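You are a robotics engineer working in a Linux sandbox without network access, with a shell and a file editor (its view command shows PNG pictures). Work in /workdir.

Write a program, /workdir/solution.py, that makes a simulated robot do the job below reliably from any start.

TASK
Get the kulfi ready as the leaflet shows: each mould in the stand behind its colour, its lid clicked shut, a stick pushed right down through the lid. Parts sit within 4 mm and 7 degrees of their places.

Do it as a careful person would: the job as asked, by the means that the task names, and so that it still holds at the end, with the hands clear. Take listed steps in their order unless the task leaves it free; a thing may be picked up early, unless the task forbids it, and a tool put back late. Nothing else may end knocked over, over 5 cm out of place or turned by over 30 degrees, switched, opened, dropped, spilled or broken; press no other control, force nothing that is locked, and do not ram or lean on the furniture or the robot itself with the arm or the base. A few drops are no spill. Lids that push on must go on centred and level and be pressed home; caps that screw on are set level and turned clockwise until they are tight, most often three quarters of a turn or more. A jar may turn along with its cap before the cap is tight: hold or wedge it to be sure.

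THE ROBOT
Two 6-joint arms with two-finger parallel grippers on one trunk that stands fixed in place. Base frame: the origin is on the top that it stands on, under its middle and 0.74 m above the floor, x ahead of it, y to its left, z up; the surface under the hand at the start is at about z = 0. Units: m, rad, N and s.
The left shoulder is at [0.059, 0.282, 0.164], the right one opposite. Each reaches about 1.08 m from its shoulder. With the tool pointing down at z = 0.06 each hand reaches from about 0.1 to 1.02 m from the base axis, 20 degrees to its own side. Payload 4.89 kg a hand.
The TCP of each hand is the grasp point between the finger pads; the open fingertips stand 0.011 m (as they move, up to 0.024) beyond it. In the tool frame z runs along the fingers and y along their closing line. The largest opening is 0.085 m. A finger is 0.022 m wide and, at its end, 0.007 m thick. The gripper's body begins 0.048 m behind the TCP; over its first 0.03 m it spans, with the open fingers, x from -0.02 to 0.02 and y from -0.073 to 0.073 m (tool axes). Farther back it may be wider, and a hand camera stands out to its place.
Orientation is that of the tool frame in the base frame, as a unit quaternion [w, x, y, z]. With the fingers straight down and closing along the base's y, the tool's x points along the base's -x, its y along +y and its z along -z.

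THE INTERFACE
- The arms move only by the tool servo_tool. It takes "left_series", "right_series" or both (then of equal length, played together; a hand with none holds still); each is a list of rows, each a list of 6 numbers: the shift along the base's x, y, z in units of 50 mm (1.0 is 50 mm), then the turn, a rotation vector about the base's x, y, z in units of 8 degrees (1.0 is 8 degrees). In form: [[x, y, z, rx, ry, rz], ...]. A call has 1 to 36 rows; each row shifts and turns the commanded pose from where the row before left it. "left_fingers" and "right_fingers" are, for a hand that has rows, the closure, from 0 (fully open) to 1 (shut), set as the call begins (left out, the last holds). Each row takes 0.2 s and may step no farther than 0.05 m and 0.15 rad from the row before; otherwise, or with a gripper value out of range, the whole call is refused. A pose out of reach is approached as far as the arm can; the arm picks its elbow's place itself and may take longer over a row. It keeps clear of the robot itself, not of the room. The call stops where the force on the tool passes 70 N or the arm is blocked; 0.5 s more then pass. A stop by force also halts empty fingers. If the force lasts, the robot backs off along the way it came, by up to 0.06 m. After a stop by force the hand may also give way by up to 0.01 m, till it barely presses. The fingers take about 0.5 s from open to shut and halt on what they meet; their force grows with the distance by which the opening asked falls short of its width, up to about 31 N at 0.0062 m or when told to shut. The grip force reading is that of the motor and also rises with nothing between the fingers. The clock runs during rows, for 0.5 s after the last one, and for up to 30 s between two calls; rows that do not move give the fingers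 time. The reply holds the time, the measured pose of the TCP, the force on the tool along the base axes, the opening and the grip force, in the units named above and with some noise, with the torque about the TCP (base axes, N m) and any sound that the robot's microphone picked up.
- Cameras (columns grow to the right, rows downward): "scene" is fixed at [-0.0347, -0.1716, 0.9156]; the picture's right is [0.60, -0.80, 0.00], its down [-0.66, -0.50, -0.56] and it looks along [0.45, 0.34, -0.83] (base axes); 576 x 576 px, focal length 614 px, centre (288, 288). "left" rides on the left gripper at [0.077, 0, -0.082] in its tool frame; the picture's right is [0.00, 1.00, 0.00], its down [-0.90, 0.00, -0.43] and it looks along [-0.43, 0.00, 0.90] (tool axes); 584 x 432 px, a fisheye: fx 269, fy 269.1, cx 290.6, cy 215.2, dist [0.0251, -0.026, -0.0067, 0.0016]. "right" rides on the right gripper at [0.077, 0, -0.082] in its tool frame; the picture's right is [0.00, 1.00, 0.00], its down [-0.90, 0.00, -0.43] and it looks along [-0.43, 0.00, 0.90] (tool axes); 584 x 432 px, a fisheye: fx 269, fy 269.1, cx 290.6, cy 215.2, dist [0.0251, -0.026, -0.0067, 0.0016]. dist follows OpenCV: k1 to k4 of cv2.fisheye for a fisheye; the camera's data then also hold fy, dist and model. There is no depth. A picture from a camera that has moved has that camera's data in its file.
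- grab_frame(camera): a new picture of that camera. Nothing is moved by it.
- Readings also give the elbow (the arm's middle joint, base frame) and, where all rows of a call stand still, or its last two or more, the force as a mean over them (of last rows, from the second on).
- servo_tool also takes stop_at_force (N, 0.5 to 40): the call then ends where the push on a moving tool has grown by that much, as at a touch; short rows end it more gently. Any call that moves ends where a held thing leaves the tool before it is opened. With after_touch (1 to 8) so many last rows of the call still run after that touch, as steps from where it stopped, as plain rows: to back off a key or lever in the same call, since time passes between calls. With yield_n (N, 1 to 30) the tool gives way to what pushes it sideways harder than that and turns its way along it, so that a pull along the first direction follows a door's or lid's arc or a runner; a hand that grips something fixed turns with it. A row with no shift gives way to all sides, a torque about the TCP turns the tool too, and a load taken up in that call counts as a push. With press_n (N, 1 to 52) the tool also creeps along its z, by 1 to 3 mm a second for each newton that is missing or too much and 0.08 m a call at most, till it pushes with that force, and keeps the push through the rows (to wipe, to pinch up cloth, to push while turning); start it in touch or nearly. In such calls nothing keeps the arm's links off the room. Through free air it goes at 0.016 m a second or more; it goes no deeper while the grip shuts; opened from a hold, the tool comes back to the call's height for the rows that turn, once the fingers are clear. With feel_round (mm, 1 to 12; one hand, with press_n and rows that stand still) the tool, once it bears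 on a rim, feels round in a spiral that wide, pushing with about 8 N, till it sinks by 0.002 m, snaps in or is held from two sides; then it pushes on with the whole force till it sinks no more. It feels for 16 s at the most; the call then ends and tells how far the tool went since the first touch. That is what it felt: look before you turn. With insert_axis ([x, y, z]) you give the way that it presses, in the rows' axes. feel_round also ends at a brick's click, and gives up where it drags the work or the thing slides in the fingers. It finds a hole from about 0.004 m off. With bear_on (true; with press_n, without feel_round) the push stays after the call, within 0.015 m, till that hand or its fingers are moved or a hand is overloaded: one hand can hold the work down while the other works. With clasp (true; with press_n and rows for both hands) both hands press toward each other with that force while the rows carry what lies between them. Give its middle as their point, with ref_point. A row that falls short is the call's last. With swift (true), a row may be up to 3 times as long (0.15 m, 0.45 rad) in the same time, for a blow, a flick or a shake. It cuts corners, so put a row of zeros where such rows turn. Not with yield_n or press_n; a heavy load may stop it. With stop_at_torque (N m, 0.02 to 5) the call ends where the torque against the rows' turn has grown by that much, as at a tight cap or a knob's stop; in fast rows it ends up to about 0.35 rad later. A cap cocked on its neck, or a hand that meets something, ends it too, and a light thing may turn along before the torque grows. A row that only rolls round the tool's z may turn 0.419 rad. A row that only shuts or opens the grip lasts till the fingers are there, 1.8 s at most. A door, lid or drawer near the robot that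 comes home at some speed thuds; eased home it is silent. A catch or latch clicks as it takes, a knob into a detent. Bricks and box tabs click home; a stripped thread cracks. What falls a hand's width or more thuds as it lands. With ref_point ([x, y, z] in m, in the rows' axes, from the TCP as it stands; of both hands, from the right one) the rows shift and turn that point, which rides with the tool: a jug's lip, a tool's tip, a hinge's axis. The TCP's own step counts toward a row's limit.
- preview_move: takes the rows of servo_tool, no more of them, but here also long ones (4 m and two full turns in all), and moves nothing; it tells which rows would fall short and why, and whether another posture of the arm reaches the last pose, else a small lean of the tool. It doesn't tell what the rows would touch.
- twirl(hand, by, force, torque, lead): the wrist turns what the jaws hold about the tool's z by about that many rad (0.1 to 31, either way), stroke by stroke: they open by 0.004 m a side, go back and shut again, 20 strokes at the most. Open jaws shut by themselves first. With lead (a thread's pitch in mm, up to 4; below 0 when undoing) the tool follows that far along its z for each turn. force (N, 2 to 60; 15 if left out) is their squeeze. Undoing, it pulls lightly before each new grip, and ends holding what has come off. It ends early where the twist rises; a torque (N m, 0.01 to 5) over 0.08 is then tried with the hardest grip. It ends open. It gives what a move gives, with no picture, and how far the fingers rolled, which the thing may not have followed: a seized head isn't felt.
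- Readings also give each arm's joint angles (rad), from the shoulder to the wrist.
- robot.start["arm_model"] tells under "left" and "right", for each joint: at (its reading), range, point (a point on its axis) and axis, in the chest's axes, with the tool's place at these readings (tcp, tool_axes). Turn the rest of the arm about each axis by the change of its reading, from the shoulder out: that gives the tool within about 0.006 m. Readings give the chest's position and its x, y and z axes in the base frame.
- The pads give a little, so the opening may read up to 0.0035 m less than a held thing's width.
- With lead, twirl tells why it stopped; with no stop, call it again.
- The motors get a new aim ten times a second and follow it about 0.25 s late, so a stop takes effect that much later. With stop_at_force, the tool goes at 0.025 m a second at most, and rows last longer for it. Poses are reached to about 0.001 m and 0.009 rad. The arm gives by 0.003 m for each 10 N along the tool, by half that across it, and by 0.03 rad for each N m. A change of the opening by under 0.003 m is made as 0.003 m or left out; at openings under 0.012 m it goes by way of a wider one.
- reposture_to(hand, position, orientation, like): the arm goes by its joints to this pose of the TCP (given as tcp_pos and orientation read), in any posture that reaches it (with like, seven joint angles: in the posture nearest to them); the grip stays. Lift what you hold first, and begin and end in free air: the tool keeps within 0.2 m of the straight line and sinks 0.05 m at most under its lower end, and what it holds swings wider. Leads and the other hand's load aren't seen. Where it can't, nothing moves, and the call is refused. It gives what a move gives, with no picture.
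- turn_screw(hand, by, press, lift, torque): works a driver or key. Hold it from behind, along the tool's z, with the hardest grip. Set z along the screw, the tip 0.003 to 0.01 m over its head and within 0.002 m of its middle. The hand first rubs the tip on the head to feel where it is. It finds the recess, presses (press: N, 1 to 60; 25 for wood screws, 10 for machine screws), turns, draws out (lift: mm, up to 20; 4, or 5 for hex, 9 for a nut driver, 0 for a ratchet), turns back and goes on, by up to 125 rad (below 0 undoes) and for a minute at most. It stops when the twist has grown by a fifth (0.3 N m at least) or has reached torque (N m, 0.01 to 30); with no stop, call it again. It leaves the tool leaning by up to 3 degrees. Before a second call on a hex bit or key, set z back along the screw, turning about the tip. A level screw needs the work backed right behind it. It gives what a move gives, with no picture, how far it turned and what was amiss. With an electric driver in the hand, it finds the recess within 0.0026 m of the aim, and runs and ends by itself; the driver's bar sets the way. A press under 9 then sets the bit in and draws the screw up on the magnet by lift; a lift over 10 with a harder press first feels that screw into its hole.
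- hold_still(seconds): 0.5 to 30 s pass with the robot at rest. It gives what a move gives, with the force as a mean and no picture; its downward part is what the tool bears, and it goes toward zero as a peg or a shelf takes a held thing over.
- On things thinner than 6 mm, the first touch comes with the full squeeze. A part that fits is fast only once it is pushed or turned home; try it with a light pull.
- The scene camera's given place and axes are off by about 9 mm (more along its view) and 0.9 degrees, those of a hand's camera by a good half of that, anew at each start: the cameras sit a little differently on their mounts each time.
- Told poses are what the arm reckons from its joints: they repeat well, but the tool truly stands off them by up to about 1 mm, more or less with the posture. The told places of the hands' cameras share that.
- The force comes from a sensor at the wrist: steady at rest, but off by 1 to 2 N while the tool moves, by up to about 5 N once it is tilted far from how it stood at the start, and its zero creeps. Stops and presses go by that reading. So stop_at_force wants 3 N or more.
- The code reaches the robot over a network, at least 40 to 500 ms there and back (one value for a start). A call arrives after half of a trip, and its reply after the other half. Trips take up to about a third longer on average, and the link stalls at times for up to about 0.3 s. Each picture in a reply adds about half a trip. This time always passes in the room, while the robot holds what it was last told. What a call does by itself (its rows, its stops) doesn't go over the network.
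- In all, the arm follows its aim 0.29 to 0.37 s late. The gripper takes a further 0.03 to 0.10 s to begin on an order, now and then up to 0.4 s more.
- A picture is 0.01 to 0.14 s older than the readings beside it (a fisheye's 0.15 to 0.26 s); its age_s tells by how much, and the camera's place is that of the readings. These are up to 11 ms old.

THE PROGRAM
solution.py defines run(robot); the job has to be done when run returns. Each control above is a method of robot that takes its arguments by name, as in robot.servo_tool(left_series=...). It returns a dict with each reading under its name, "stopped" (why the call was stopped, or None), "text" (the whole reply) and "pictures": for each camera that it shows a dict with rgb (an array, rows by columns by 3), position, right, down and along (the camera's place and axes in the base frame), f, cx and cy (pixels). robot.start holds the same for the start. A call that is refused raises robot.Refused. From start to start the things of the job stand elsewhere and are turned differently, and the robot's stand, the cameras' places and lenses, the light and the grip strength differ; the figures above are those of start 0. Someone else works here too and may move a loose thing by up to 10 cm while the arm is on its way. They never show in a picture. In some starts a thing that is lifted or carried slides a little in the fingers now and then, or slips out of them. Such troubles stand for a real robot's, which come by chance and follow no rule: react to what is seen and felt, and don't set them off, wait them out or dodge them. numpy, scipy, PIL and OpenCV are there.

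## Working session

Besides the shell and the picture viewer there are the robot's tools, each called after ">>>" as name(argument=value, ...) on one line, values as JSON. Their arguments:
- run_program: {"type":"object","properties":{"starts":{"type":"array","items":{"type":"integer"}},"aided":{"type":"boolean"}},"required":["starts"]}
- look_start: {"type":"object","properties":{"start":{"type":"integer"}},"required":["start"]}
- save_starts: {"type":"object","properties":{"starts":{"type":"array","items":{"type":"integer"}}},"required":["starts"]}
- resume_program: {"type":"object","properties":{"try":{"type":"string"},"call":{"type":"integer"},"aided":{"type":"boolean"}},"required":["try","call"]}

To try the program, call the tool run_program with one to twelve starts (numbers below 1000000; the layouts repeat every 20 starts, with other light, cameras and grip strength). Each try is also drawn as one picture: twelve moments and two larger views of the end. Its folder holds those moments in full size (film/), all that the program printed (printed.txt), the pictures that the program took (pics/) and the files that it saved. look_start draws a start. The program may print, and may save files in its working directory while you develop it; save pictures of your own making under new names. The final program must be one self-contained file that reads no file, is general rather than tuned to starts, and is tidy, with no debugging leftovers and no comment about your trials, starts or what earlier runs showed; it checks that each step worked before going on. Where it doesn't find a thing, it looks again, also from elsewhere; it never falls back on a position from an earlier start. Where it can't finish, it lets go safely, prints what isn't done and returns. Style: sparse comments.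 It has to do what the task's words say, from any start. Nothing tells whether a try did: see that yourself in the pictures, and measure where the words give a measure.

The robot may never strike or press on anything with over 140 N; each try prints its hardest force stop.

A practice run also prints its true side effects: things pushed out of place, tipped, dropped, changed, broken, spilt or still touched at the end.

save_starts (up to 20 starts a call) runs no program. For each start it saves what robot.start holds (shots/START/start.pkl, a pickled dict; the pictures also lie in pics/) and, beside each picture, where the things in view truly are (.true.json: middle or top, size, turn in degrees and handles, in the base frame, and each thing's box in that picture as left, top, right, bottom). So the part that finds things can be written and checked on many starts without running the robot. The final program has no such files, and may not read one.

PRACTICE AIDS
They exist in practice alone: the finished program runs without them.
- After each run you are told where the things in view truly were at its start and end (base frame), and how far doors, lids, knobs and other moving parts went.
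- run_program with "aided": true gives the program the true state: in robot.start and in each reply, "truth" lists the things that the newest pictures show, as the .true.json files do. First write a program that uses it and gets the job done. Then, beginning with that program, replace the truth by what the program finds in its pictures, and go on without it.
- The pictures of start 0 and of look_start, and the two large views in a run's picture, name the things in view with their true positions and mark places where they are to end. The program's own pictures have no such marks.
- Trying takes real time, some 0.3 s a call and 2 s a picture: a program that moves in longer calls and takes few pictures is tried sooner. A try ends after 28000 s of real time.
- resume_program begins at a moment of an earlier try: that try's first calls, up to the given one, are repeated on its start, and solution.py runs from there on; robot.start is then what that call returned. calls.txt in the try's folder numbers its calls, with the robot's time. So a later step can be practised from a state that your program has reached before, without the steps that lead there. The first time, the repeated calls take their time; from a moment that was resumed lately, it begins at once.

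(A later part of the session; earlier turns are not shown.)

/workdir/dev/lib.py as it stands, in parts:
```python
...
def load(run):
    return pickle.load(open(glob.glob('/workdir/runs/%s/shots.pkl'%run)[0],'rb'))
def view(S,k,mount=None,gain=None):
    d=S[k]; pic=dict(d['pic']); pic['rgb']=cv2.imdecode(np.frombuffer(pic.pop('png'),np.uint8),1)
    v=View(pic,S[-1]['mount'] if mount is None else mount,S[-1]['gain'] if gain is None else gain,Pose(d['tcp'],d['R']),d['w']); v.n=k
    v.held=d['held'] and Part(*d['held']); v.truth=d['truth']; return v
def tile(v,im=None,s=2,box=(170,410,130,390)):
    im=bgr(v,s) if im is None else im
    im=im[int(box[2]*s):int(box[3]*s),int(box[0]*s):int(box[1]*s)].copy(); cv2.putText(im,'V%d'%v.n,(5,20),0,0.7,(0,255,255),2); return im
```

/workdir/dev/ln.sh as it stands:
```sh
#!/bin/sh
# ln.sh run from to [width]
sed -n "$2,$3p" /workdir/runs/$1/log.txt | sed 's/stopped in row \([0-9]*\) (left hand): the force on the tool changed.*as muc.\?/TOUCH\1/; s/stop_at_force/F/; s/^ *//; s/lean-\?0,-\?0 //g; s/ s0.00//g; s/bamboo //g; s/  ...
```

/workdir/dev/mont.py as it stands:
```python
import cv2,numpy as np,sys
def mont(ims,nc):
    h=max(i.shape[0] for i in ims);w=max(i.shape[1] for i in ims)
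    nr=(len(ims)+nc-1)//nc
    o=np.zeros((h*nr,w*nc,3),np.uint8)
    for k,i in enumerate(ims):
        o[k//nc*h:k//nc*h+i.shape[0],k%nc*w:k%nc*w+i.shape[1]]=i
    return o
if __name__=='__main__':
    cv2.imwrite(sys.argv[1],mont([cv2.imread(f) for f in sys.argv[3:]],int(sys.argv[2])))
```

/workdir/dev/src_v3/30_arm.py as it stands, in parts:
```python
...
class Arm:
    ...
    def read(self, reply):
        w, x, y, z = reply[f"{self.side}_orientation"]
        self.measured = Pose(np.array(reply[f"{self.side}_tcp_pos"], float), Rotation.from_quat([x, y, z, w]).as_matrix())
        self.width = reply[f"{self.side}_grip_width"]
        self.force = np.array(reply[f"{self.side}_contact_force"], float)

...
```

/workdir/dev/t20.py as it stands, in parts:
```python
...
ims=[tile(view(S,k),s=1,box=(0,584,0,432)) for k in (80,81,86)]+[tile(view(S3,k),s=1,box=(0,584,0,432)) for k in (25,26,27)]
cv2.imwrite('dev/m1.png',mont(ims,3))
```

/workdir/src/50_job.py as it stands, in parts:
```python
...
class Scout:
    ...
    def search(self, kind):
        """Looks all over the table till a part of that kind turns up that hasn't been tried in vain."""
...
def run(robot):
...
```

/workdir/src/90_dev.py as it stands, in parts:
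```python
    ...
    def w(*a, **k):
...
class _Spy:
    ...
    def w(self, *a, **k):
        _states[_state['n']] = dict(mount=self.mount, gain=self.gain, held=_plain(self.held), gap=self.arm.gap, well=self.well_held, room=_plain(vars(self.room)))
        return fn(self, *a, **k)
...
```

>>> run_program(starts=[60,62,65,67], aided=true)

```text
start 60: the program ran to its end; ended at 2224 s after 1097 calls; force stops 0; side effects: none; picture: runs/018_start60/film.png
truly, at the start (base frame, m): kulfi stand middle [0.317, 0.206, 0.022], turned -100.0 degrees; green mould middle [0.398, 0.467, 0.046], turned -89.0 degrees; bamboo stick middle [0.427, 0.029, 0.064], turned -90.0 degrees; green mould middle [0.287, 0.541, 0.046], turned -89.0 degrees; bamboo stick middle [0.427, -0.007, 0.064], turned -90.0 degrees; orange mould middle [0.289, 0.389, 0.046], turned -89.0 degrees; bamboo stick middle [0.427, -0.043, 0.064], turned -90.0 degrees; orange mould middle [0.397, 0.543, 0.046], turned -89.0 degrees; bamboo stick middle [0.427, -0.079, 0.064], turned -90.0 degrees; pink mould middle [0.288, 0.465, 0.046], turned -89.0 degrees; bamboo stick middle [0.427, -0.115, 0.064], turned -90.0 degrees; pink mould middle [0.41, 0.388, 0.046], turned 38.0 degrees; bamboo stick middle [0.427, -0.151, 0.064], turned -90.0 degrees; mould lid middle [0.259, 0.019, 0.016], turned 90.0 degrees; mould lid middle [0.259, -0.061, 0.016], turned 90.0 degrees; mould lid middle [0.259, -0.141, 0.016], turned 90.0 degrees
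truly, at the end (base frame, m): kulfi stand middle [0.317, 0.206, 0.022], turned -100.0 degrees; green mould middle [0.304, 0.286, 0.045], turned -48.0 degrees; bamboo stick middle [0.362, 0.199, 0.083], turned -150.0 degrees; green mould middle [0.374, 0.273, 0.045], turned -89.0 degrees; bamboo stick middle [0.29, 0.213, 0.083], turned -89.0 degrees; orange mould middle [0.362, 0.199, 0.045], turned -89.0 degrees; bamboo stick middle [0.374, 0.273, 0.083], turned -29.0 degrees; orange mould middle [0.29, 0.213, 0.045], turned -88.0 degrees; bamboo stick middle [0.304, 0.287, 0.083], turned -150.0 degrees; pink mould middle [0.276, 0.138, 0.045], turned -89.0 degrees; bamboo stick middle [0.282, 0.245, 0.047], turned -125.0 degrees; pink mould middle [0.347, 0.126, 0.045], turned 39.0 degrees; bamboo stick middle [0.366, -0.129, 0.012], turned 132.0 degrees; mould lid middle [0.29, 0.213, 0.079], turned 90.0 degrees; mould lid middle [0.304, 0.286, 0.079], turned 106.0 degrees; mould lid middle [0.347, 0.125, 0.08], turned 105.0 degrees
setback: injected drop of orange
setback: injected drop of green
setback: injected drop of lid
setback: injected drop of lid
setback: no lid can be gripped
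setback: no lid can be gripped
setback: no lid can be gripped
setback: no lid can be gripped
setback: no lid can be gripped
setback: no lid can be gripped
setback: no lid can be gripped
setback: no lid can be gripped
setback: no lid can be gripped
setback: no lid can be gripped
setback: injected drop of stick
setback: injected drop of stick
setback: injected drop of stick
setback: the stick doesn't lie as it seemed to
setback: the fingers didn't shut on the stick
setback: the fingers didn't shut on the stick
setback: the stick doesn't lie as it seemed to
setback: the fingers didn't shut on the stick
can't go on: DEV LIMIT
not done: pink place 1: no stick; pink place 2: no lid

start 62: the program ran to its end; ended at 1870 s after 1059 calls; force stops 0; side effects: none; picture: runs/018_start62/film.png
truly, at the start (base frame, m): kulfi stand middle [0.347, 0.198, 0.022], turned -91.0 degrees; green mould middle [0.403, 0.467, 0.046], turned -88.0 degrees; bamboo stick middle [0.427, 0.029, 0.064], turned -90.0 degrees; green mould middle [0.291, 0.54, 0.046], turned -88.0 degrees; bamboo stick middle [0.427, -0.007, 0.064], turned -90.0 degrees; orange mould middle [0.296, 0.388, 0.046], turned -88.0 degrees; bamboo stick middle [0.427, -0.043, 0.064], turned -90.0 degrees; orange mould middle [0.401, 0.543, 0.046], turned -88.0 degrees; bamboo stick middle [0.427, -0.079, 0.064], turned -90.0 degrees; pink mould middle [0.293, 0.464, 0.046], turned -88.0 degrees; bamboo stick middle [0.427, -0.115, 0.064], turned -90.0 degrees; pink mould middle [0.406, 0.391, 0.046], turned -88.0 degrees; bamboo stick middle [0.427, -0.151, 0.064], turned -90.0 degrees; mould lid middle [0.259, 0.019, 0.016], turned 90.0 degrees; mould lid middle [0.259, -0.061,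 0.016], turned 90.0 degrees; mould lid middle [0.259, -0.141, 0.016], turned 90.0 degrees
truly, at the end (base frame, m): kulfi stand middle [0.347, 0.198, 0.022], turned -91.0 degrees; green mould middle [0.321, 0.273, 0.045], turned 158.0 degrees; bamboo stick middle [0.393, 0.197, 0.083], turned -150.0 degrees; green mould middle [0.393, 0.271, 0.045], turned 166.0 degrees; bamboo stick middle [0.394, 0.271, 0.083], turned -47.0 degrees; orange mould middle [0.392, 0.197, 0.045], turned -70.0 degrees; bamboo stick middle [0.39, 0.121, 0.083], turned -135.0 degrees; orange mould middle [0.32, 0.198, 0.045], turned -87.0 degrees; bamboo stick middle [0.32, 0.197, 0.083], turned -135.0 degrees; pink mould middle [0.318, 0.124, 0.045], turned -88.0 degrees; pink mould middle [0.391, 0.122, 0.045], turned -90.0 degrees; bamboo stick middle [0.322, 0.273, 0.083], turned -2.0 degrees; mould lid middle [0.32, 0.198, 0.079], turned 75.0 degrees; mould lid middle [0.321, 0.273, 0.079], turned 120.0 degrees; mould lid middle [0.391, 0.122, 0.079], turned 82.0 degrees; mould lid middle [0.392, 0.197, 0.079], turned 87.0 degrees
setback: injected drop of orange
setback: injected drop of green
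setback: injected drop of lid
setback: injected drop of lid
setback: no lid can be gripped
setback: injected drop of stick
setback: injected drop of stick
setback: stopped in row 6 (left hand): the held thing left the tool; the commanded pose is now the measured one
setback: injected drop of stick
not done: pink place 2: no lid

start 65: the program ran to its end; ended at 2281 s after 973 calls; force stops 0; side effects: none; picture: runs/018_start65/film.png
truly, at the start (base frame, m): kulfi stand middle [0.269, 0.163, 0.022], turned -89.0 degrees; green mould middle [0.343, 0.422, 0.046], turned -90.0 degrees; bamboo stick middle [0.377, -0.021, 0.064], turned -90.0 degrees; green mould middle [0.233, 0.498, 0.046], turned -90.0 degrees; bamboo stick middle [0.377, -0.057, 0.064], turned -90.0 degrees; orange mould middle [0.233, 0.346, 0.046], turned -90.0 degrees; bamboo stick middle [0.377, -0.093, 0.064], turned -90.0 degrees; orange mould middle [0.343, 0.498, 0.046], turned -90.0 degrees; bamboo stick middle [0.377, -0.129, 0.064], turned -90.0 degrees; pink mould middle [0.233, 0.422, 0.046], turned -90.0 degrees; bamboo stick middle [0.377, -0.165, 0.064], turned -90.0 degrees; pink mould middle [0.338, 0.333, 0.046], turned -160.0 degrees; bamboo stick middle [0.377, -0.201, 0.064], turned -90.0 degrees; mould lid middle [0.209, -0.031, 0.016], turned 90.0 degrees; mould lid middle [0.209, -0.111, 0.016], turned 90.0 degrees; mould lid middle [0.209, -0.191, 0.016], turned 90.0 degrees
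truly, at the end (base frame, m): kulfi stand middle [0.269, 0.163, 0.022], turned -89.0 degrees; green mould middle [0.343, 0.422, 0.046], turned -90.0 degrees; bamboo stick middle [0.377, -0.021, 0.064], turned -90.0 degrees; green mould middle [0.241, 0.239, 0.045], turned -90.0 degrees; bamboo stick middle [0.377, -0.057, 0.064], turned -90.0 degrees; orange mould middle [0.314, 0.164, 0.045], turned -90.0 degrees; bamboo stick middle [0.377, -0.093, 0.064], turned -90.0 degrees; orange mould middle [0.343, 0.423, 0.104], turned -90.0 degrees; bamboo stick middle [0.377, -0.129, 0.064], turned -90.0 degrees; pink mould middle [0.242, 0.089, 0.045], turned -90.0 degrees; bamboo stick middle [0.377, -0.165, 0.064], turned -90.0 degrees; pink mould middle [0.315, 0.089, 0.045], turned -161.0 degrees; bamboo stick middle [0.377, -0.201, 0.064], turned -90.0 degrees; mould lid middle [0.209, -0.031, 0.016], turned 90.0 degrees; mould lid middle [0.209, -0.111, 0.016], turned 90.0 degrees; mould lid middle [0.209, -0.191, 0.016], turned 90.0 degrees
setback: injected drop of orange
setback: injected drop of green
setback: something is in the fingers' way
setback: the orange doesn't lie as it seemed to
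setback: the orange doesn't lie as it seemed to
setback: the orange doesn't lie as it seemed to
setback: the orange doesn't lie as it seemed to
setback: the orange doesn't lie as it seemed to
setback: the orange doesn't lie as it seemed to
can't go on: DEV LIMIT
not done: green place 1: no mould; green place 2: no lid; orange place 1: no lid; orange place 2: no mould; pink place 1: no lid; pink place 2: no lid

start 67: the program ran to its end; ended at 1877 s after 1082 calls; force stops 2, the hardest at 78 N; side effects: none; picture: runs/018_start67/film.png
truly, at the start (base frame, m): kulfi stand middle [0.358, 0.094, 0.022], turned 5.0 degrees; green mould middle [0.395, 0.37, 0.046], turned -85.0 degrees; bamboo stick middle [0.427, -0.071, 0.064], turned -90.0 degrees; green mould middle [0.278, 0.436, 0.046], turned -85.0 degrees; bamboo stick middle [0.427, -0.107, 0.064], turned -90.0 degrees; orange mould middle [0.292, 0.284, 0.046], turned -85.0 degrees; bamboo stick middle [0.427, -0.143, 0.064], turned -90.0 degrees; orange mould middle [0.384, 0.458, 0.046], turned -130.0 degrees; bamboo stick middle [0.427, -0.179, 0.064], turned -90.0 degrees; pink mould middle [0.285, 0.36, 0.046], turned -85.0 degrees; bamboo stick middle [0.427, -0.215, 0.064], turned -90.0 degrees; pink mould middle [0.402, 0.295, 0.046], turned -85.0 degrees; bamboo stick middle [0.427, -0.251, 0.064], turned -90.0 degrees; mould lid middle [0.259, -0.081, 0.016], turned 90.0 degrees; mould lid middle [0.259, -0.161, 0.016], turned 90.0 degrees; mould lid middle [0.259, -0.241, 0.016], turned 90.0 degrees
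truly, at the end (base frame, m): kulfi stand middle [0.358, 0.094, 0.022], turned 5.0 degrees; green mould middle [0.286, 0.061, 0.045], turned -75.0 degrees; bamboo stick middle [0.355, 0.137, 0.083], turned -155.0 degrees; green mould middle [0.28, 0.131, 0.045], turned -83.0 degrees; bamboo stick middle [0.36, 0.065, 0.083], turned -166.0 degrees; orange mould middle [0.355, 0.137, 0.045], turned -84.0 degrees; bamboo stick middle [0.286, 0.06, 0.083], turned -154.0 degrees; orange mould middle [0.36, 0.066, 0.045], turned -139.0 degrees; bamboo stick middle [0.5, -0.046, 0.003], turned -173.0 degrees; pink mould middle [0.43, 0.144, 0.045], turned -84.0 degrees; bamboo stick middle [0.281, 0.131, 0.083], turned -153.0 degrees; pink mould middle [0.436, 0.072, 0.045], turned -80.0 degrees; bamboo stick middle [0.3, -0.081, 0.012], turned 90.0 degrees; mould lid middle [0.36, 0.066, 0.079], turned 60.0 degrees; mould lid middle [0.286, 0.061, 0.079], turned 60.0 degrees; mould lid middle [0.43, 0.144, 0.079], turned 90.0 degrees
setback: injected drop of orange
setback: the green isn't where it was
setback: injected drop of pink
setback: injected drop of lid
setback: the arm fell short
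setback: the arm fell short
setback: the arm fell short
setback: stopped in row 15 (left hand): the force on the tool passed its limit at 70 N (the readings are from after the stop); the commanded pose is now the measured one
setback: stopped in row 18 (left hand): the force on the tool passed its limit at 78 N (the readings are from after the stop); the commanded pose is now the measured one
setback: injected drop of lid
setback: no lid can be gripped
setback: no lid can be gripped
setback: no lid can be gripped
setback: no lid can be gripped
setback: no lid can be gripped
setback: no lid can be gripped
setback: no lid can be gripped
setback: injected drop of stick
setback: injected drop of stick
setback: the fingers didn't shut on the stick
setback: injected drop of stick
setback: the fingers didn't shut on the stick
setback: the lid isn't where it was
setback: the lid isn't where it was
setback: the lid isn't where it was
setback: the lid isn't where it was
setback: the lid isn't where it was
setback: the lid isn't where it was
setback: the lid isn't where it was
setback: the lid isn't where it was
setback: the lid isn't where it was
setback: the lid isn't where it was
not done: pink place 1: no stick; pink place 2: no lid
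```

```bash
cd /workdir; for r in 60 62 65 67; do echo "--- $r"; grep -n "INJECT" runs/018_start$r/log.txt | cut -c1-110; done; dev/tr.sh 018_start60 170 | awk '$1>330' | grep -v "^[0-9]* fit \[\[V[0-9]*, V[0-9]*, V[0-9]*\], [a-z]*\[([0-9. ]*) L\]\]" | head -60
```

```text
--- 60
66:!!! INJECT DROP orange orange[(385.7 506.3 191.8) t0/90 s0.00]
102:!!! INJECT DROP green green[(399.3 467.4 132.5) t0/-10 s0.00]
393:!!! INJECT DROP lid lid[(354.8 -70.9 134.9) t0/-88 s0.00]
427:!!! INJECT DROP lid lid[(328.6 152.2 135.3) t0/-83 s0.00]
1265:!!! INJECT DROP stick stick[(428.9 -4.8 194.4) t0/-140 s0.00]
1341:!!! INJECT DROP stick stick[(314.4 249.3 259.4) t0/129 s0.00]
1383:!!! INJECT DROP stick stick[(408.8 -82.4 229.6) L s0.00]
--- 62
65:!!! INJECT DROP orange orange[(391.5 502.9 191.5) t0/-90 s0.00]
101:!!! INJECT DROP green green[(290.4 537.8 132.2) t0/90 s0.00]
451:!!! INJECT DROP lid lid[(351.3 -105.9 170.4) t0/92 s0.00]
484:!!! INJECT DROP lid lid[(371.8 121.8 135.1) t0/90 s0.00]
898:!!! INJECT DROP stick stick[(427.5 -7.2 194.6) t0/150 s0.00]
984:!!! INJECT DROP stick stick[(343.4 202.5 229.1) L s0.00]
1190:!!! INJECT DROP stick stick[(269.9 266.4 252.5) t69/-57 s0.00]
--- 65
81:!!! INJECT DROP orange orange[(341.9 423.8 191.3) t0/-90 s0.00]
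117:!!! INJECT DROP green green[(231.8 498.3 132.3) t0/90 s0.00]
--- 67
65:!!! INJECT DROP orange orange[(381.0 418.3 191.8) t0/-90 s0.00]
127:!!! INJECT DROP pink pink[(400.9 293.9 137.4) t0/-90 s0.00]
397:!!! INJECT DROP lid lid[(378.9 -136.3 169.8) t0/90 s0.00]
563:!!! INJECT DROP lid lid[(481.1 99.8 169.6) t0/-156 s0.00]
1000:!!! INJECT DROP stick stick[(436.1 -116.6 194.5) t0/135 s0.00]
1076:!!! INJECT DROP stick stick[(317.2 -9.4 229.4) t0/135 s0.00]
1276:!!! INJECT DROP stick stick[(430.2 -111.4 230.0) t0/-90 s0.00]
378 == ADVANCE call 320 ('pink', 0) 333311  [12, 12, 12, 12, 12]
380 plan_grasp [lid[(339.5 -140.4 22.0) L s0.76]] -> G[P[(339.5 -140.4 31.9) tw-0] lean0 d6 gap68]
383 LOOK V53 P[(374.8 -140.3 61.8) tw-0]  stick [0.427, -0.151, 0.064] t0 z[0.009, 0.119]
384 fit [[V53], lid[(339.5 -140.4 22.0) L s0.76]] -> lid[(339.9 -140.4 22.0) L s0.83]
387 LOOK V54 P[(340.5 -140.6 31.7) tw-0]  lid [0.259, -0.141, 0.016] t0 z[0.009, 0.022]
388 fit [[V53, V54], lid[(339.9 -140.4 22.0) L s0.83]] -> lid[(339.8 -140.3 22.0) L s0.79]
391 plan_placing [[pink, 0]] -> [P[(400.7 139.7 130.0) tw15], P[(348.6 125.7 95.0) tw15]]
393 !!! INJECT DROP lid lid[(354.8 -70.9 134.9) t0/-88]
394 #334 t536 rows2  -> (370.8 -0.2 144.6) w56.7 g0 F[0.4, -0.9, 0.8]  thud
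396 !!! injected drop of lid
401 >> survey [(370.6 -0.3 195.0)] call 338
403 LOOK V55 P[(370.9 -0.6 200.0) tw90]  stick [0.427, -0.007, 0.064] t0 z[0.009, 0.119]
405 LOOK V56 P[(370.8 -0.6 199.6) tw0]  stick [0.427, -0.007, 0.064] t0 z[0.009, 0.119]
407 LOOK V57 P[(370.7 -0.6 199.8) tw-90]  stick [0.427, -0.007, 0.064] t0 z[0.009, 0.119]
408 find_parts  -> [lid[(259.9 -140.6 22.0) L s0.72], lid[(354.6 -67.4 21.6) L s0.79]] 6.9s
409 find_parts  -> [stick[(428.0 30.0 119.0) L s0.73], stick[(429.1 -78.8 119.0) L s0.71], stick[(429.0 -114.8 119.0) L s0.68], stick[(428.1 -42.1 119.0) L s0.66], stick[(428
411 == ADVANCE call 347 ('pink', 1) 333311  [12, 12, 12, 11, 12]
413 plan_grasp [lid[(354.6 -67.4 21.6) L s0.79]] -> G[P[(354.6 -67.4 31.5) tw-0] lean0 d6 gap68]
416 LOOK V58 P[(389.0 -67.4 61.3) tw-0]  stick [0.427, -0.079, 0.064] t0 z[0.009, 0.119]
417 fit [[V58], lid[(354.6 -67.4 21.6) L s0.79]] -> lid[(354.6 -67.3 21.6) L s0.83]
420 LOOK V59 P[(354.5 -68.5 31.8) tw0]  stick [0.427, -0.079, 0.064] t0 z[0.009, 0.119]
421 fit [[V58, V59], lid[(354.6 -67.3 21.6) L s0.83]] -> lid[(354.6 -67.0 21.6) L s0.80]
425 plan_placing [[pink, 1]] -> [P[(328.9 152.4 130.1) tw15], P[(276.7 138.4 95.1) tw15]]
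427 !!! INJECT DROP lid lid[(328.6 152.2 135.3) t0/-83]
430 !!! injected drop of lid
435 >> survey [(328.2 152.1 180.8)] call 366
437 LOOK V60 P[(328.5 152.1 199.8) tw90]  lid [0.29, 0.213, 0.079] t0 z[0.072, 0.085]
439 LOOK V61 P[(328.3 152.1 199.4) tw0]  lid [0.29, 0.213, 0.079] t0 z[0.072, 0.085]
441 LOOK V62 P[(328.4 151.9 199.8) tw-90]  lid [0.29, 0.213, 0.079] t0 z[0.072, 0.085]
446 find_parts  -> [stick[(429.9 -7.7 119.0) L s0.61], stick[(427.5 30.0 119.0) L s0.44]] 4.9s
482 == ADVANCE call 397 ('pink', 1) 333331  [12, 12, 12, 12, 12]
483 >> search [lid] call 397
484 >> survey [(320.0 200.0 0.0)] call 397
486 LOOK V66 P[(319.5 200.2 199.4) tw90]  lid [0.29, 0.213, 0.079] t0 z[0.072, 0.085]
488 LOOK V67 P[(319.5 200.0 199.8) tw-0]  lid [0.29, 0.213, 0.079] t0 z[0.072, 0.085]
490 LOOK V68 P[(319.5 199.9 199.6) tw-90]  lid [0.29, 0.213, 0.079] t0 z[0.072, 0.085]
494 find_parts  -> [lid[(311.7 174.1 44.0) t180/0 s0.55]] 5.8s
495 find_parts  -> [stick[(431.9 26.7 119.0) L s0.41]] 4.4s
505 plan_grasp [lid[(311.7 174.1 44.0) t180/0 s0.55]] -> None 1.4s
506 >> survey [(311.7 174.1 50.3)] call 406
508 LOOK V69 P[(311.4 174.2 199.6) tw-90]  lid [0.29, 0.213, 0.079] t0 z[0.072, 0.085]
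510 LOOK V70 P[(311.2 174.2 199.4) tw0]  lid [0.29, 0.213, 0.079] t0 z[0.072, 0.085]
512 LOOK V71 P[(311.6 174.1 200.4) tw90]  lid [0.29, 0.213, 0.079] t0 z[0.072, 0.085]
517 find_parts  -> [stick[(427.9 30.5 119.0) L s0.36]] 4.1s
526 !!! no lid can be gripped
529 >> survey [(311.6 174.1 200.4)] call 416
531 LOOK V72 P[(311.6 174.1 200.4) tw90]  lid [0.29, 0.213, 0.079] t0 z[0.072, 0.085]
533 LOOK V73 P[(311.5 173.9 200.3) tw0]  lid [0.29, 0.213, 0.079] t0 z[0.072, 0.085]
535 LOOK V74 P[(311.5 173.8 200.1) tw-90]  lid [0.29, 0.213, 0.079] t0 z[0.072, 0.085]
540 find_parts  -> [stick[(428.7 29.7 119.0) L s0.36]] 3.8s
548 == ADVANCE call 425 ('pink', 1) 333331  [12, 12, 12, 11, 12]
549 >> search [lid] call 425
550 >> survey [(320.0 200.0 0.0)] call 425
552 LOOK V75 P[(320.1 200.1 200.2) tw-90]  lid [0.29, 0.213, 0.079] t0 z[0.072, 0.085]
554 LOOK V76 P[(320.1 200.1 200.0) tw-0]  lid [0.29, 0.213, 0.079] t0 z[0.072, 0.085]
556 LOOK V77 P[(320.1 200.2 199.7) tw90]  lid [0.29, 0.213, 0.079] t0 z[0.072, 0.085]
560 find_parts  -> [lid[(312.3 174.3 44.0) t180/0 s0.53]] 6.3s
561 find_parts  -> [stick[(425.3 32.0 119.0) L s0.45]] 4.4s
571 plan_grasp [lid[(312.3 174.3 44.0) t180/0 s0.53]] -> None 1.5s
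572 >> survey [(312.3 174.3 50.3)] call 434Traceback (most recent call last):
  File "<stdin>", line 20, in <module>
BrokenPipeError: [Errno 32] Broken pipe
```

```bash
cd /workdir && cat > dev/drops.py <<'E'
from lib import *
import re
# drops.py run:index ... -> views after that drop (index of the drop in the run), which view
ims=[]
for a in sys.argv[2:]:
    run,i,*w=a.split(':'); L=open(f'runs/{run}/log.txt').read().split('\n')
    n=[k for k,l in enumerate(L) if 'INJECT' in l or ('!!!' in l and 'left the tool' in l)][int(i)]
    ids=[int(re.search(r'V(\d+)',l).group(1)) for l in L[n:] if 'LOOK' in l][:3]
    S=load(run)
    for j in (w[0] if w else '1'):
        im=tile(view(S,ids[int(j)]),s=1,box=(40,544,0,340)); cv2.putText(im,run[-2:]+':'+i,(5,45),0,0.7,(0,255,255),2); ims.append(im)
cv2.imwrite('dev/m1.png',mont(ims,int(sys.argv[1])))
E
python3 dev/drops.py 3 018_start60:3:012 018_start62:3:012 018_start65:0:01 018_start67:2:1 018_start67:3:012 && echo ok
```

```text
ok
```

View /workdir/dev/m1.png

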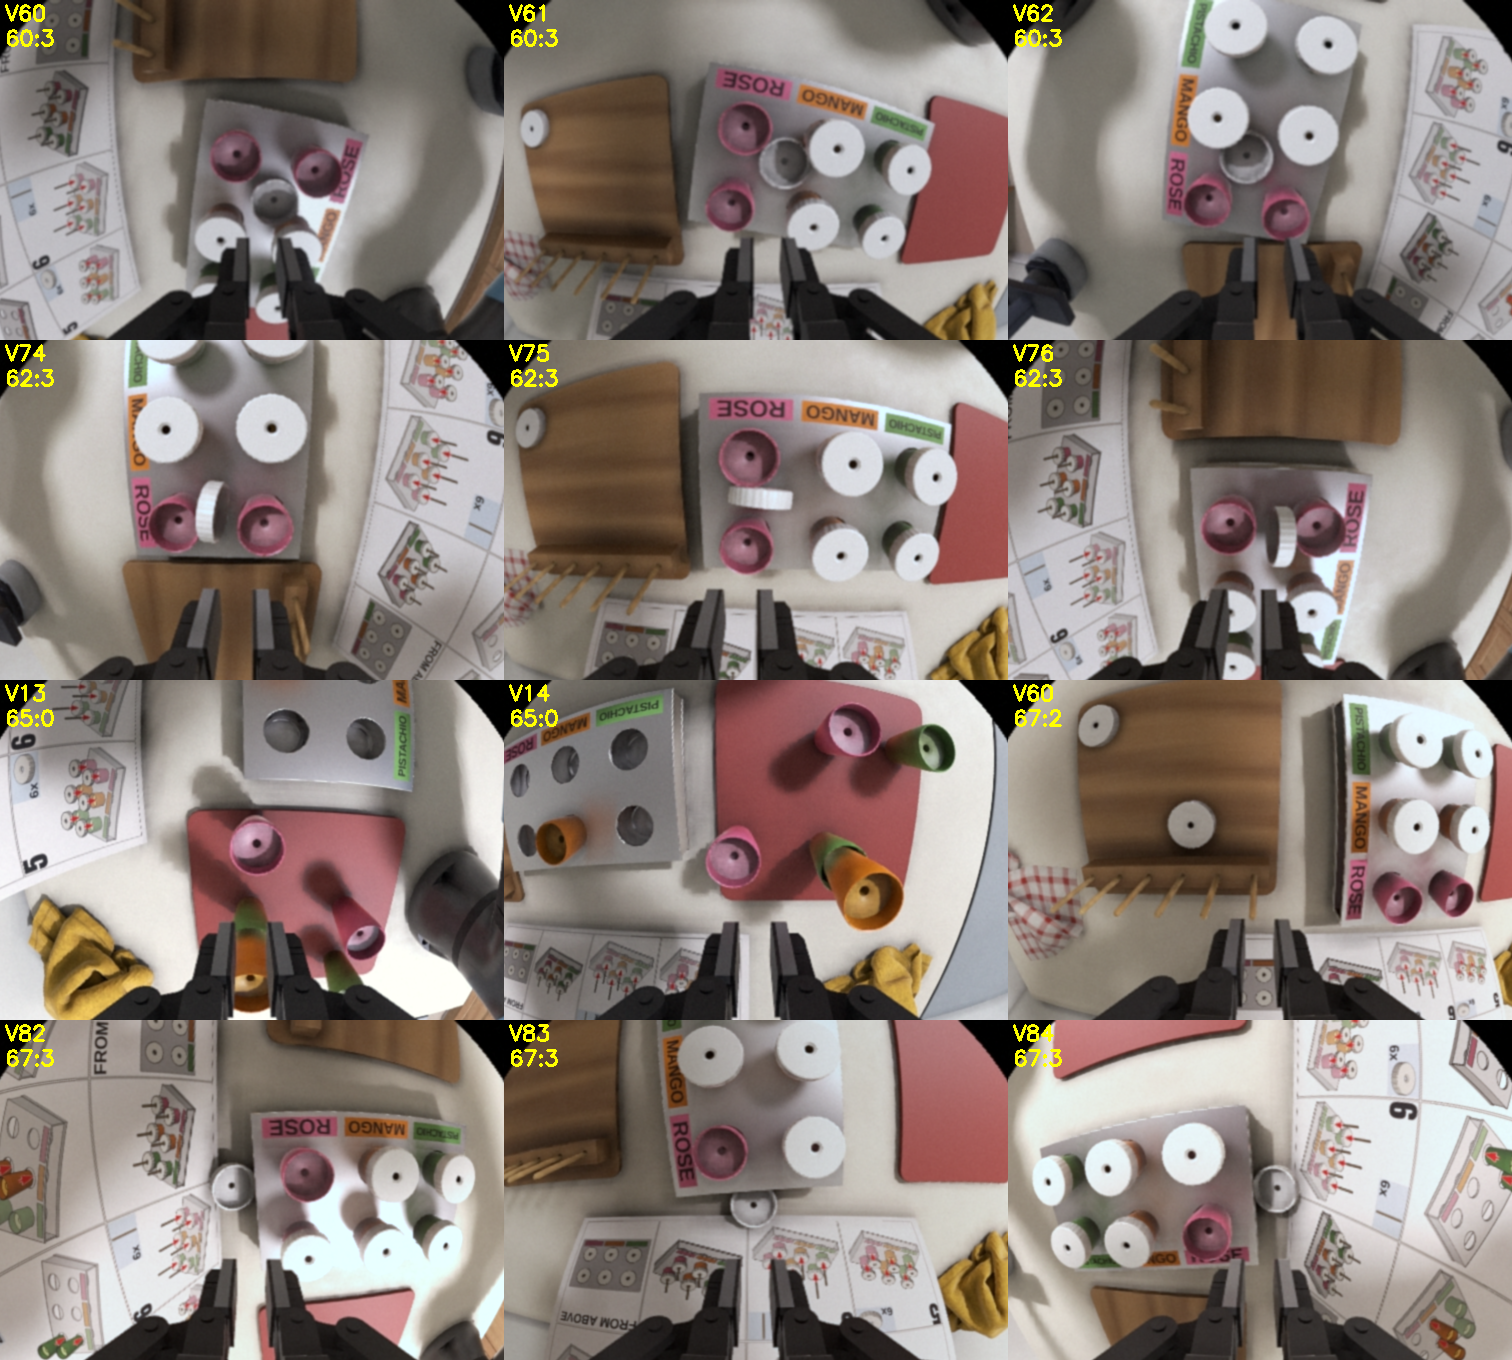

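```bash
cd /workdir && grep -n "left the tool" runs/0[01]*/log.txt | grep "#" | cut -c1-110 | head -20; dev/ln.sh 018_start67 413 470 170 | grep -v "^LOOK\|find_parts  -> \[\]\|^preview" | head -42
```

```text
runs/007_start5/log.txt:525:      #442 t511 rows11 {'stop_at_force': 25} -> (235.2 249.9 130.6) w0.0 g34 F[0.3
runs/010_start21/log.txt:197:      #151 t190 rows17  -> (289.9 466.1 167.7) w0.0 g27 F[0.1, -0.4, -0.5] stoppe
runs/010_start32/log.txt:69:      #58 t77 rows15  -> (227.9 528.9 168.8) w0.0 g29 F[0.4, 0.9, 0.9] stopped in 
runs/010_start34/log.txt:563:      #438 t505 rows6  -> (429.5 -113.4 146.6) w0.0 g31 F[0.3, -0.5, -0.7] stoppe
runs/010_start37/log.txt:69:      #56 t92 rows15  -> (296.6 372.4 168.4) w0.0 g33 F[0.6, 0.0, 0.1] stopped in 
runs/015_start1/log.txt:638:      #507 t813 rows6  -> (428.2 -115.3 147.9) w0.0 g36 F[0.4, -0.2, 0.0] stopped 
runs/015_start3/log.txt:197:      #178 t164 rows17  -> (324.3 300.7 153.5) w0.0 g36 F[0.3, 0.7, -0.1] stopped 
runs/016_start21/log.txt:65:      #58 t86 rows18  -> (335.7 297.5 188.4) w0.0 g30 F[1.4, -0.1, 0.4] stopped in
runs/016_start23/log.txt:198:      #179 t169 rows17  -> (335.4 247.8 152.2) w0.0 g26 F[1.1, 0.8, 1.2] stopped 
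runs/018_start62/log.txt:64:      #58 t97 rows5  -> (392.1 502.9 188.2) w6.0 g4 F[-0.3, -0.4, -0.7] stopped in
runs/018_start62/log.txt:1023:      #831 t1567 rows6  -> (426.5 -117.9 147.0) w0.0 g27 F[-1.6, -0.6, 0.0] stop
find_parts  -> [stick[(428.4 -181.8 119.0) L s0.67], stick[(429.7 -144.8 119.0) L s0.66], stick[(426.5 -70.5 119.0) L s0.66], stick[(427.2 -217.2 119.0) L s0.66], stick[(
survey  -> [V59, V60, V61] 11.8s
== ADVANCE call 339 ('pink', 1) 333311  [12, 12, 12, 11, 12]
>> fetch [lid] call 339
plan_grasp [lid[(377.9 -135.6 21.6) L s0.83]] -> G[P[(377.9 -135.6 31.5) tw-0] lean0 d6 gap68] 
>> pick [G[P[(377.9 -135.6 31.5) tw-0] lean0 d6 gap68], []] call 340
#342 t491 rows20  -> (414.9 -134.3 70.8) w69.8 g4 F[0.7, 7.7, 22.1]  
!! pick the arm fell short
!! fetch the arm fell short
!!! the arm fell short
>> back_off [] call 342
#343 t493 rows2  -> (415.4 -133.5 70.7) w84.0 g0 F[0.2, -0.1, 0.4]  
#344 t495 rows4  -> (413.0 -135.2 112.0) w84.0 g0 F[0.6, 0.2, -0.6]  
>> survey [(413.0 -135.2 112.0)] call 344
#346 t499 rows19  -> (413.0 -135.4 199.0) w84.0 g0 F[0.6, -0.1, -0.3]  
#349 t504 rows17  -> (412.9 -135.4 199.9) w84.0 g0 F[0.4, 0.1, -0.5]  
#352 t508 rows15  -> (412.9 -135.3 199.7) w84.0 g0 F[0.3, -0.4, 0.1]  
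find_parts  -> [lid[(378.0 -136.2 21.6) L s0.85], lid[(258.8 -241.4 22.0) L s0.77]] 6.6s
find_parts  -> [stick[(425.8 -142.3 119.0) L s0.65], stick[(431.1 -113.4 121.1) t4/-62 s0.70], stick[(431.2 -68.1 132.5) t1/33 s0.69], stick[(433.2 -184.4 125.7) t4/-32 s
survey  -> [V62, V63, V64] 11.6s
== ADVANCE call 353 ('pink', 0) 333311  [12, 12, 12, 10, 12]
>> fetch [lid] call 353
plan_grasp [lid[(258.8 -241.4 22.0) L s0.77]] -> G[P[(258.8 -241.4 31.9) tw0] lean0 d6 gap68] 
>> pick [G[P[(258.8 -241.4 31.9) tw0] lean0 d6 gap68], []] call 354
#356 t524 rows20  -> (293.0 -241.6 61.9) w67.9 g0 F[0.3, 0.2, 0.3]  
fit [[V65], lid[(258.8 -241.4 22.0) L s0.77]] -> lid[(258.7 -241.6 22.0) L s0.83] 
#359 t526 rows5  -> (258.9 -242.4 54.0) w67.9 g0 F[0.3, 0.1, 0.0]  
#360 t528 rows6 {'F': 5} -> (259.2 -241.3 31.8) w67.9 g0 F[0.3, 0.0, 0.3]  
fit [[V65, V66], lid[(258.7 -241.6 22.0) L s0.83]] -> lid[(258.5 -241.6 22.0) L s0.79] 
#362 t530 rows2  -> (258.7 -241.7 32.1) w48.0 g36 F[0.5, -0.1, 0.4]  
#363 t531 rows4  -> (258.5 -241.5 52.0) w48.0 g36 F[0.1, 0.0, -0.1]  
plan_placing [[pink, 0]] -> [P[(482.8 143.7 130.1) tw0], P[(428.9 143.7 95.1) tw-0]] 
#366 t536 rows20  -> (483.5 143.7 130.8) w48.0 g36 F[0.2, 0.0, 0.3]  
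>> set_lid [[pink, 0], V67, P[(428.9 143.7 95.1) tw-0]] call 367
lid_has_slid [V67] -> False 
fit [[V67], pink[(428.7 143.7 82.0) L]] -> pink[(430.0 144.2 82.0) L s0.62] 
rim_middle [V67, (430.0 144.2 82.0)] -> (429.2 144.4 82.0) 
#369 t538 rows6  -> (429.7 143.7 110.2) w48.0 g35 F[0.0, -0.1, 0.1]  
#370 t541 rows10 {'F': 3} -> (429.5 143.7 99.5) w48.0 g36 F[0.3, -0.3, 0.4]  
#371 t542 rows4 {'F': 6} -> (430.3 143.7 96.4) w48.0 g35 F[0.5, 0.0, 1.3] TOUCH3 
#372 t544 rows4  -> (430.0 144.3 95.1) w48.0 g36 F[-4.5, 1.2, 20.7]  snap
#373 t545 rows1  -> (430.0 144.2 95.2) w48.0 g36 F[0.7, 0.0, 0.5]  
```

```bash
cd /workdir && python3 dev/drops.py 3 018_start60:5:012 018_start60:6:1 018_start67:5:012 018_start67:6:01 018_start62:6:1 018_start62:7:01 && echo ok
```

```text
ok
```

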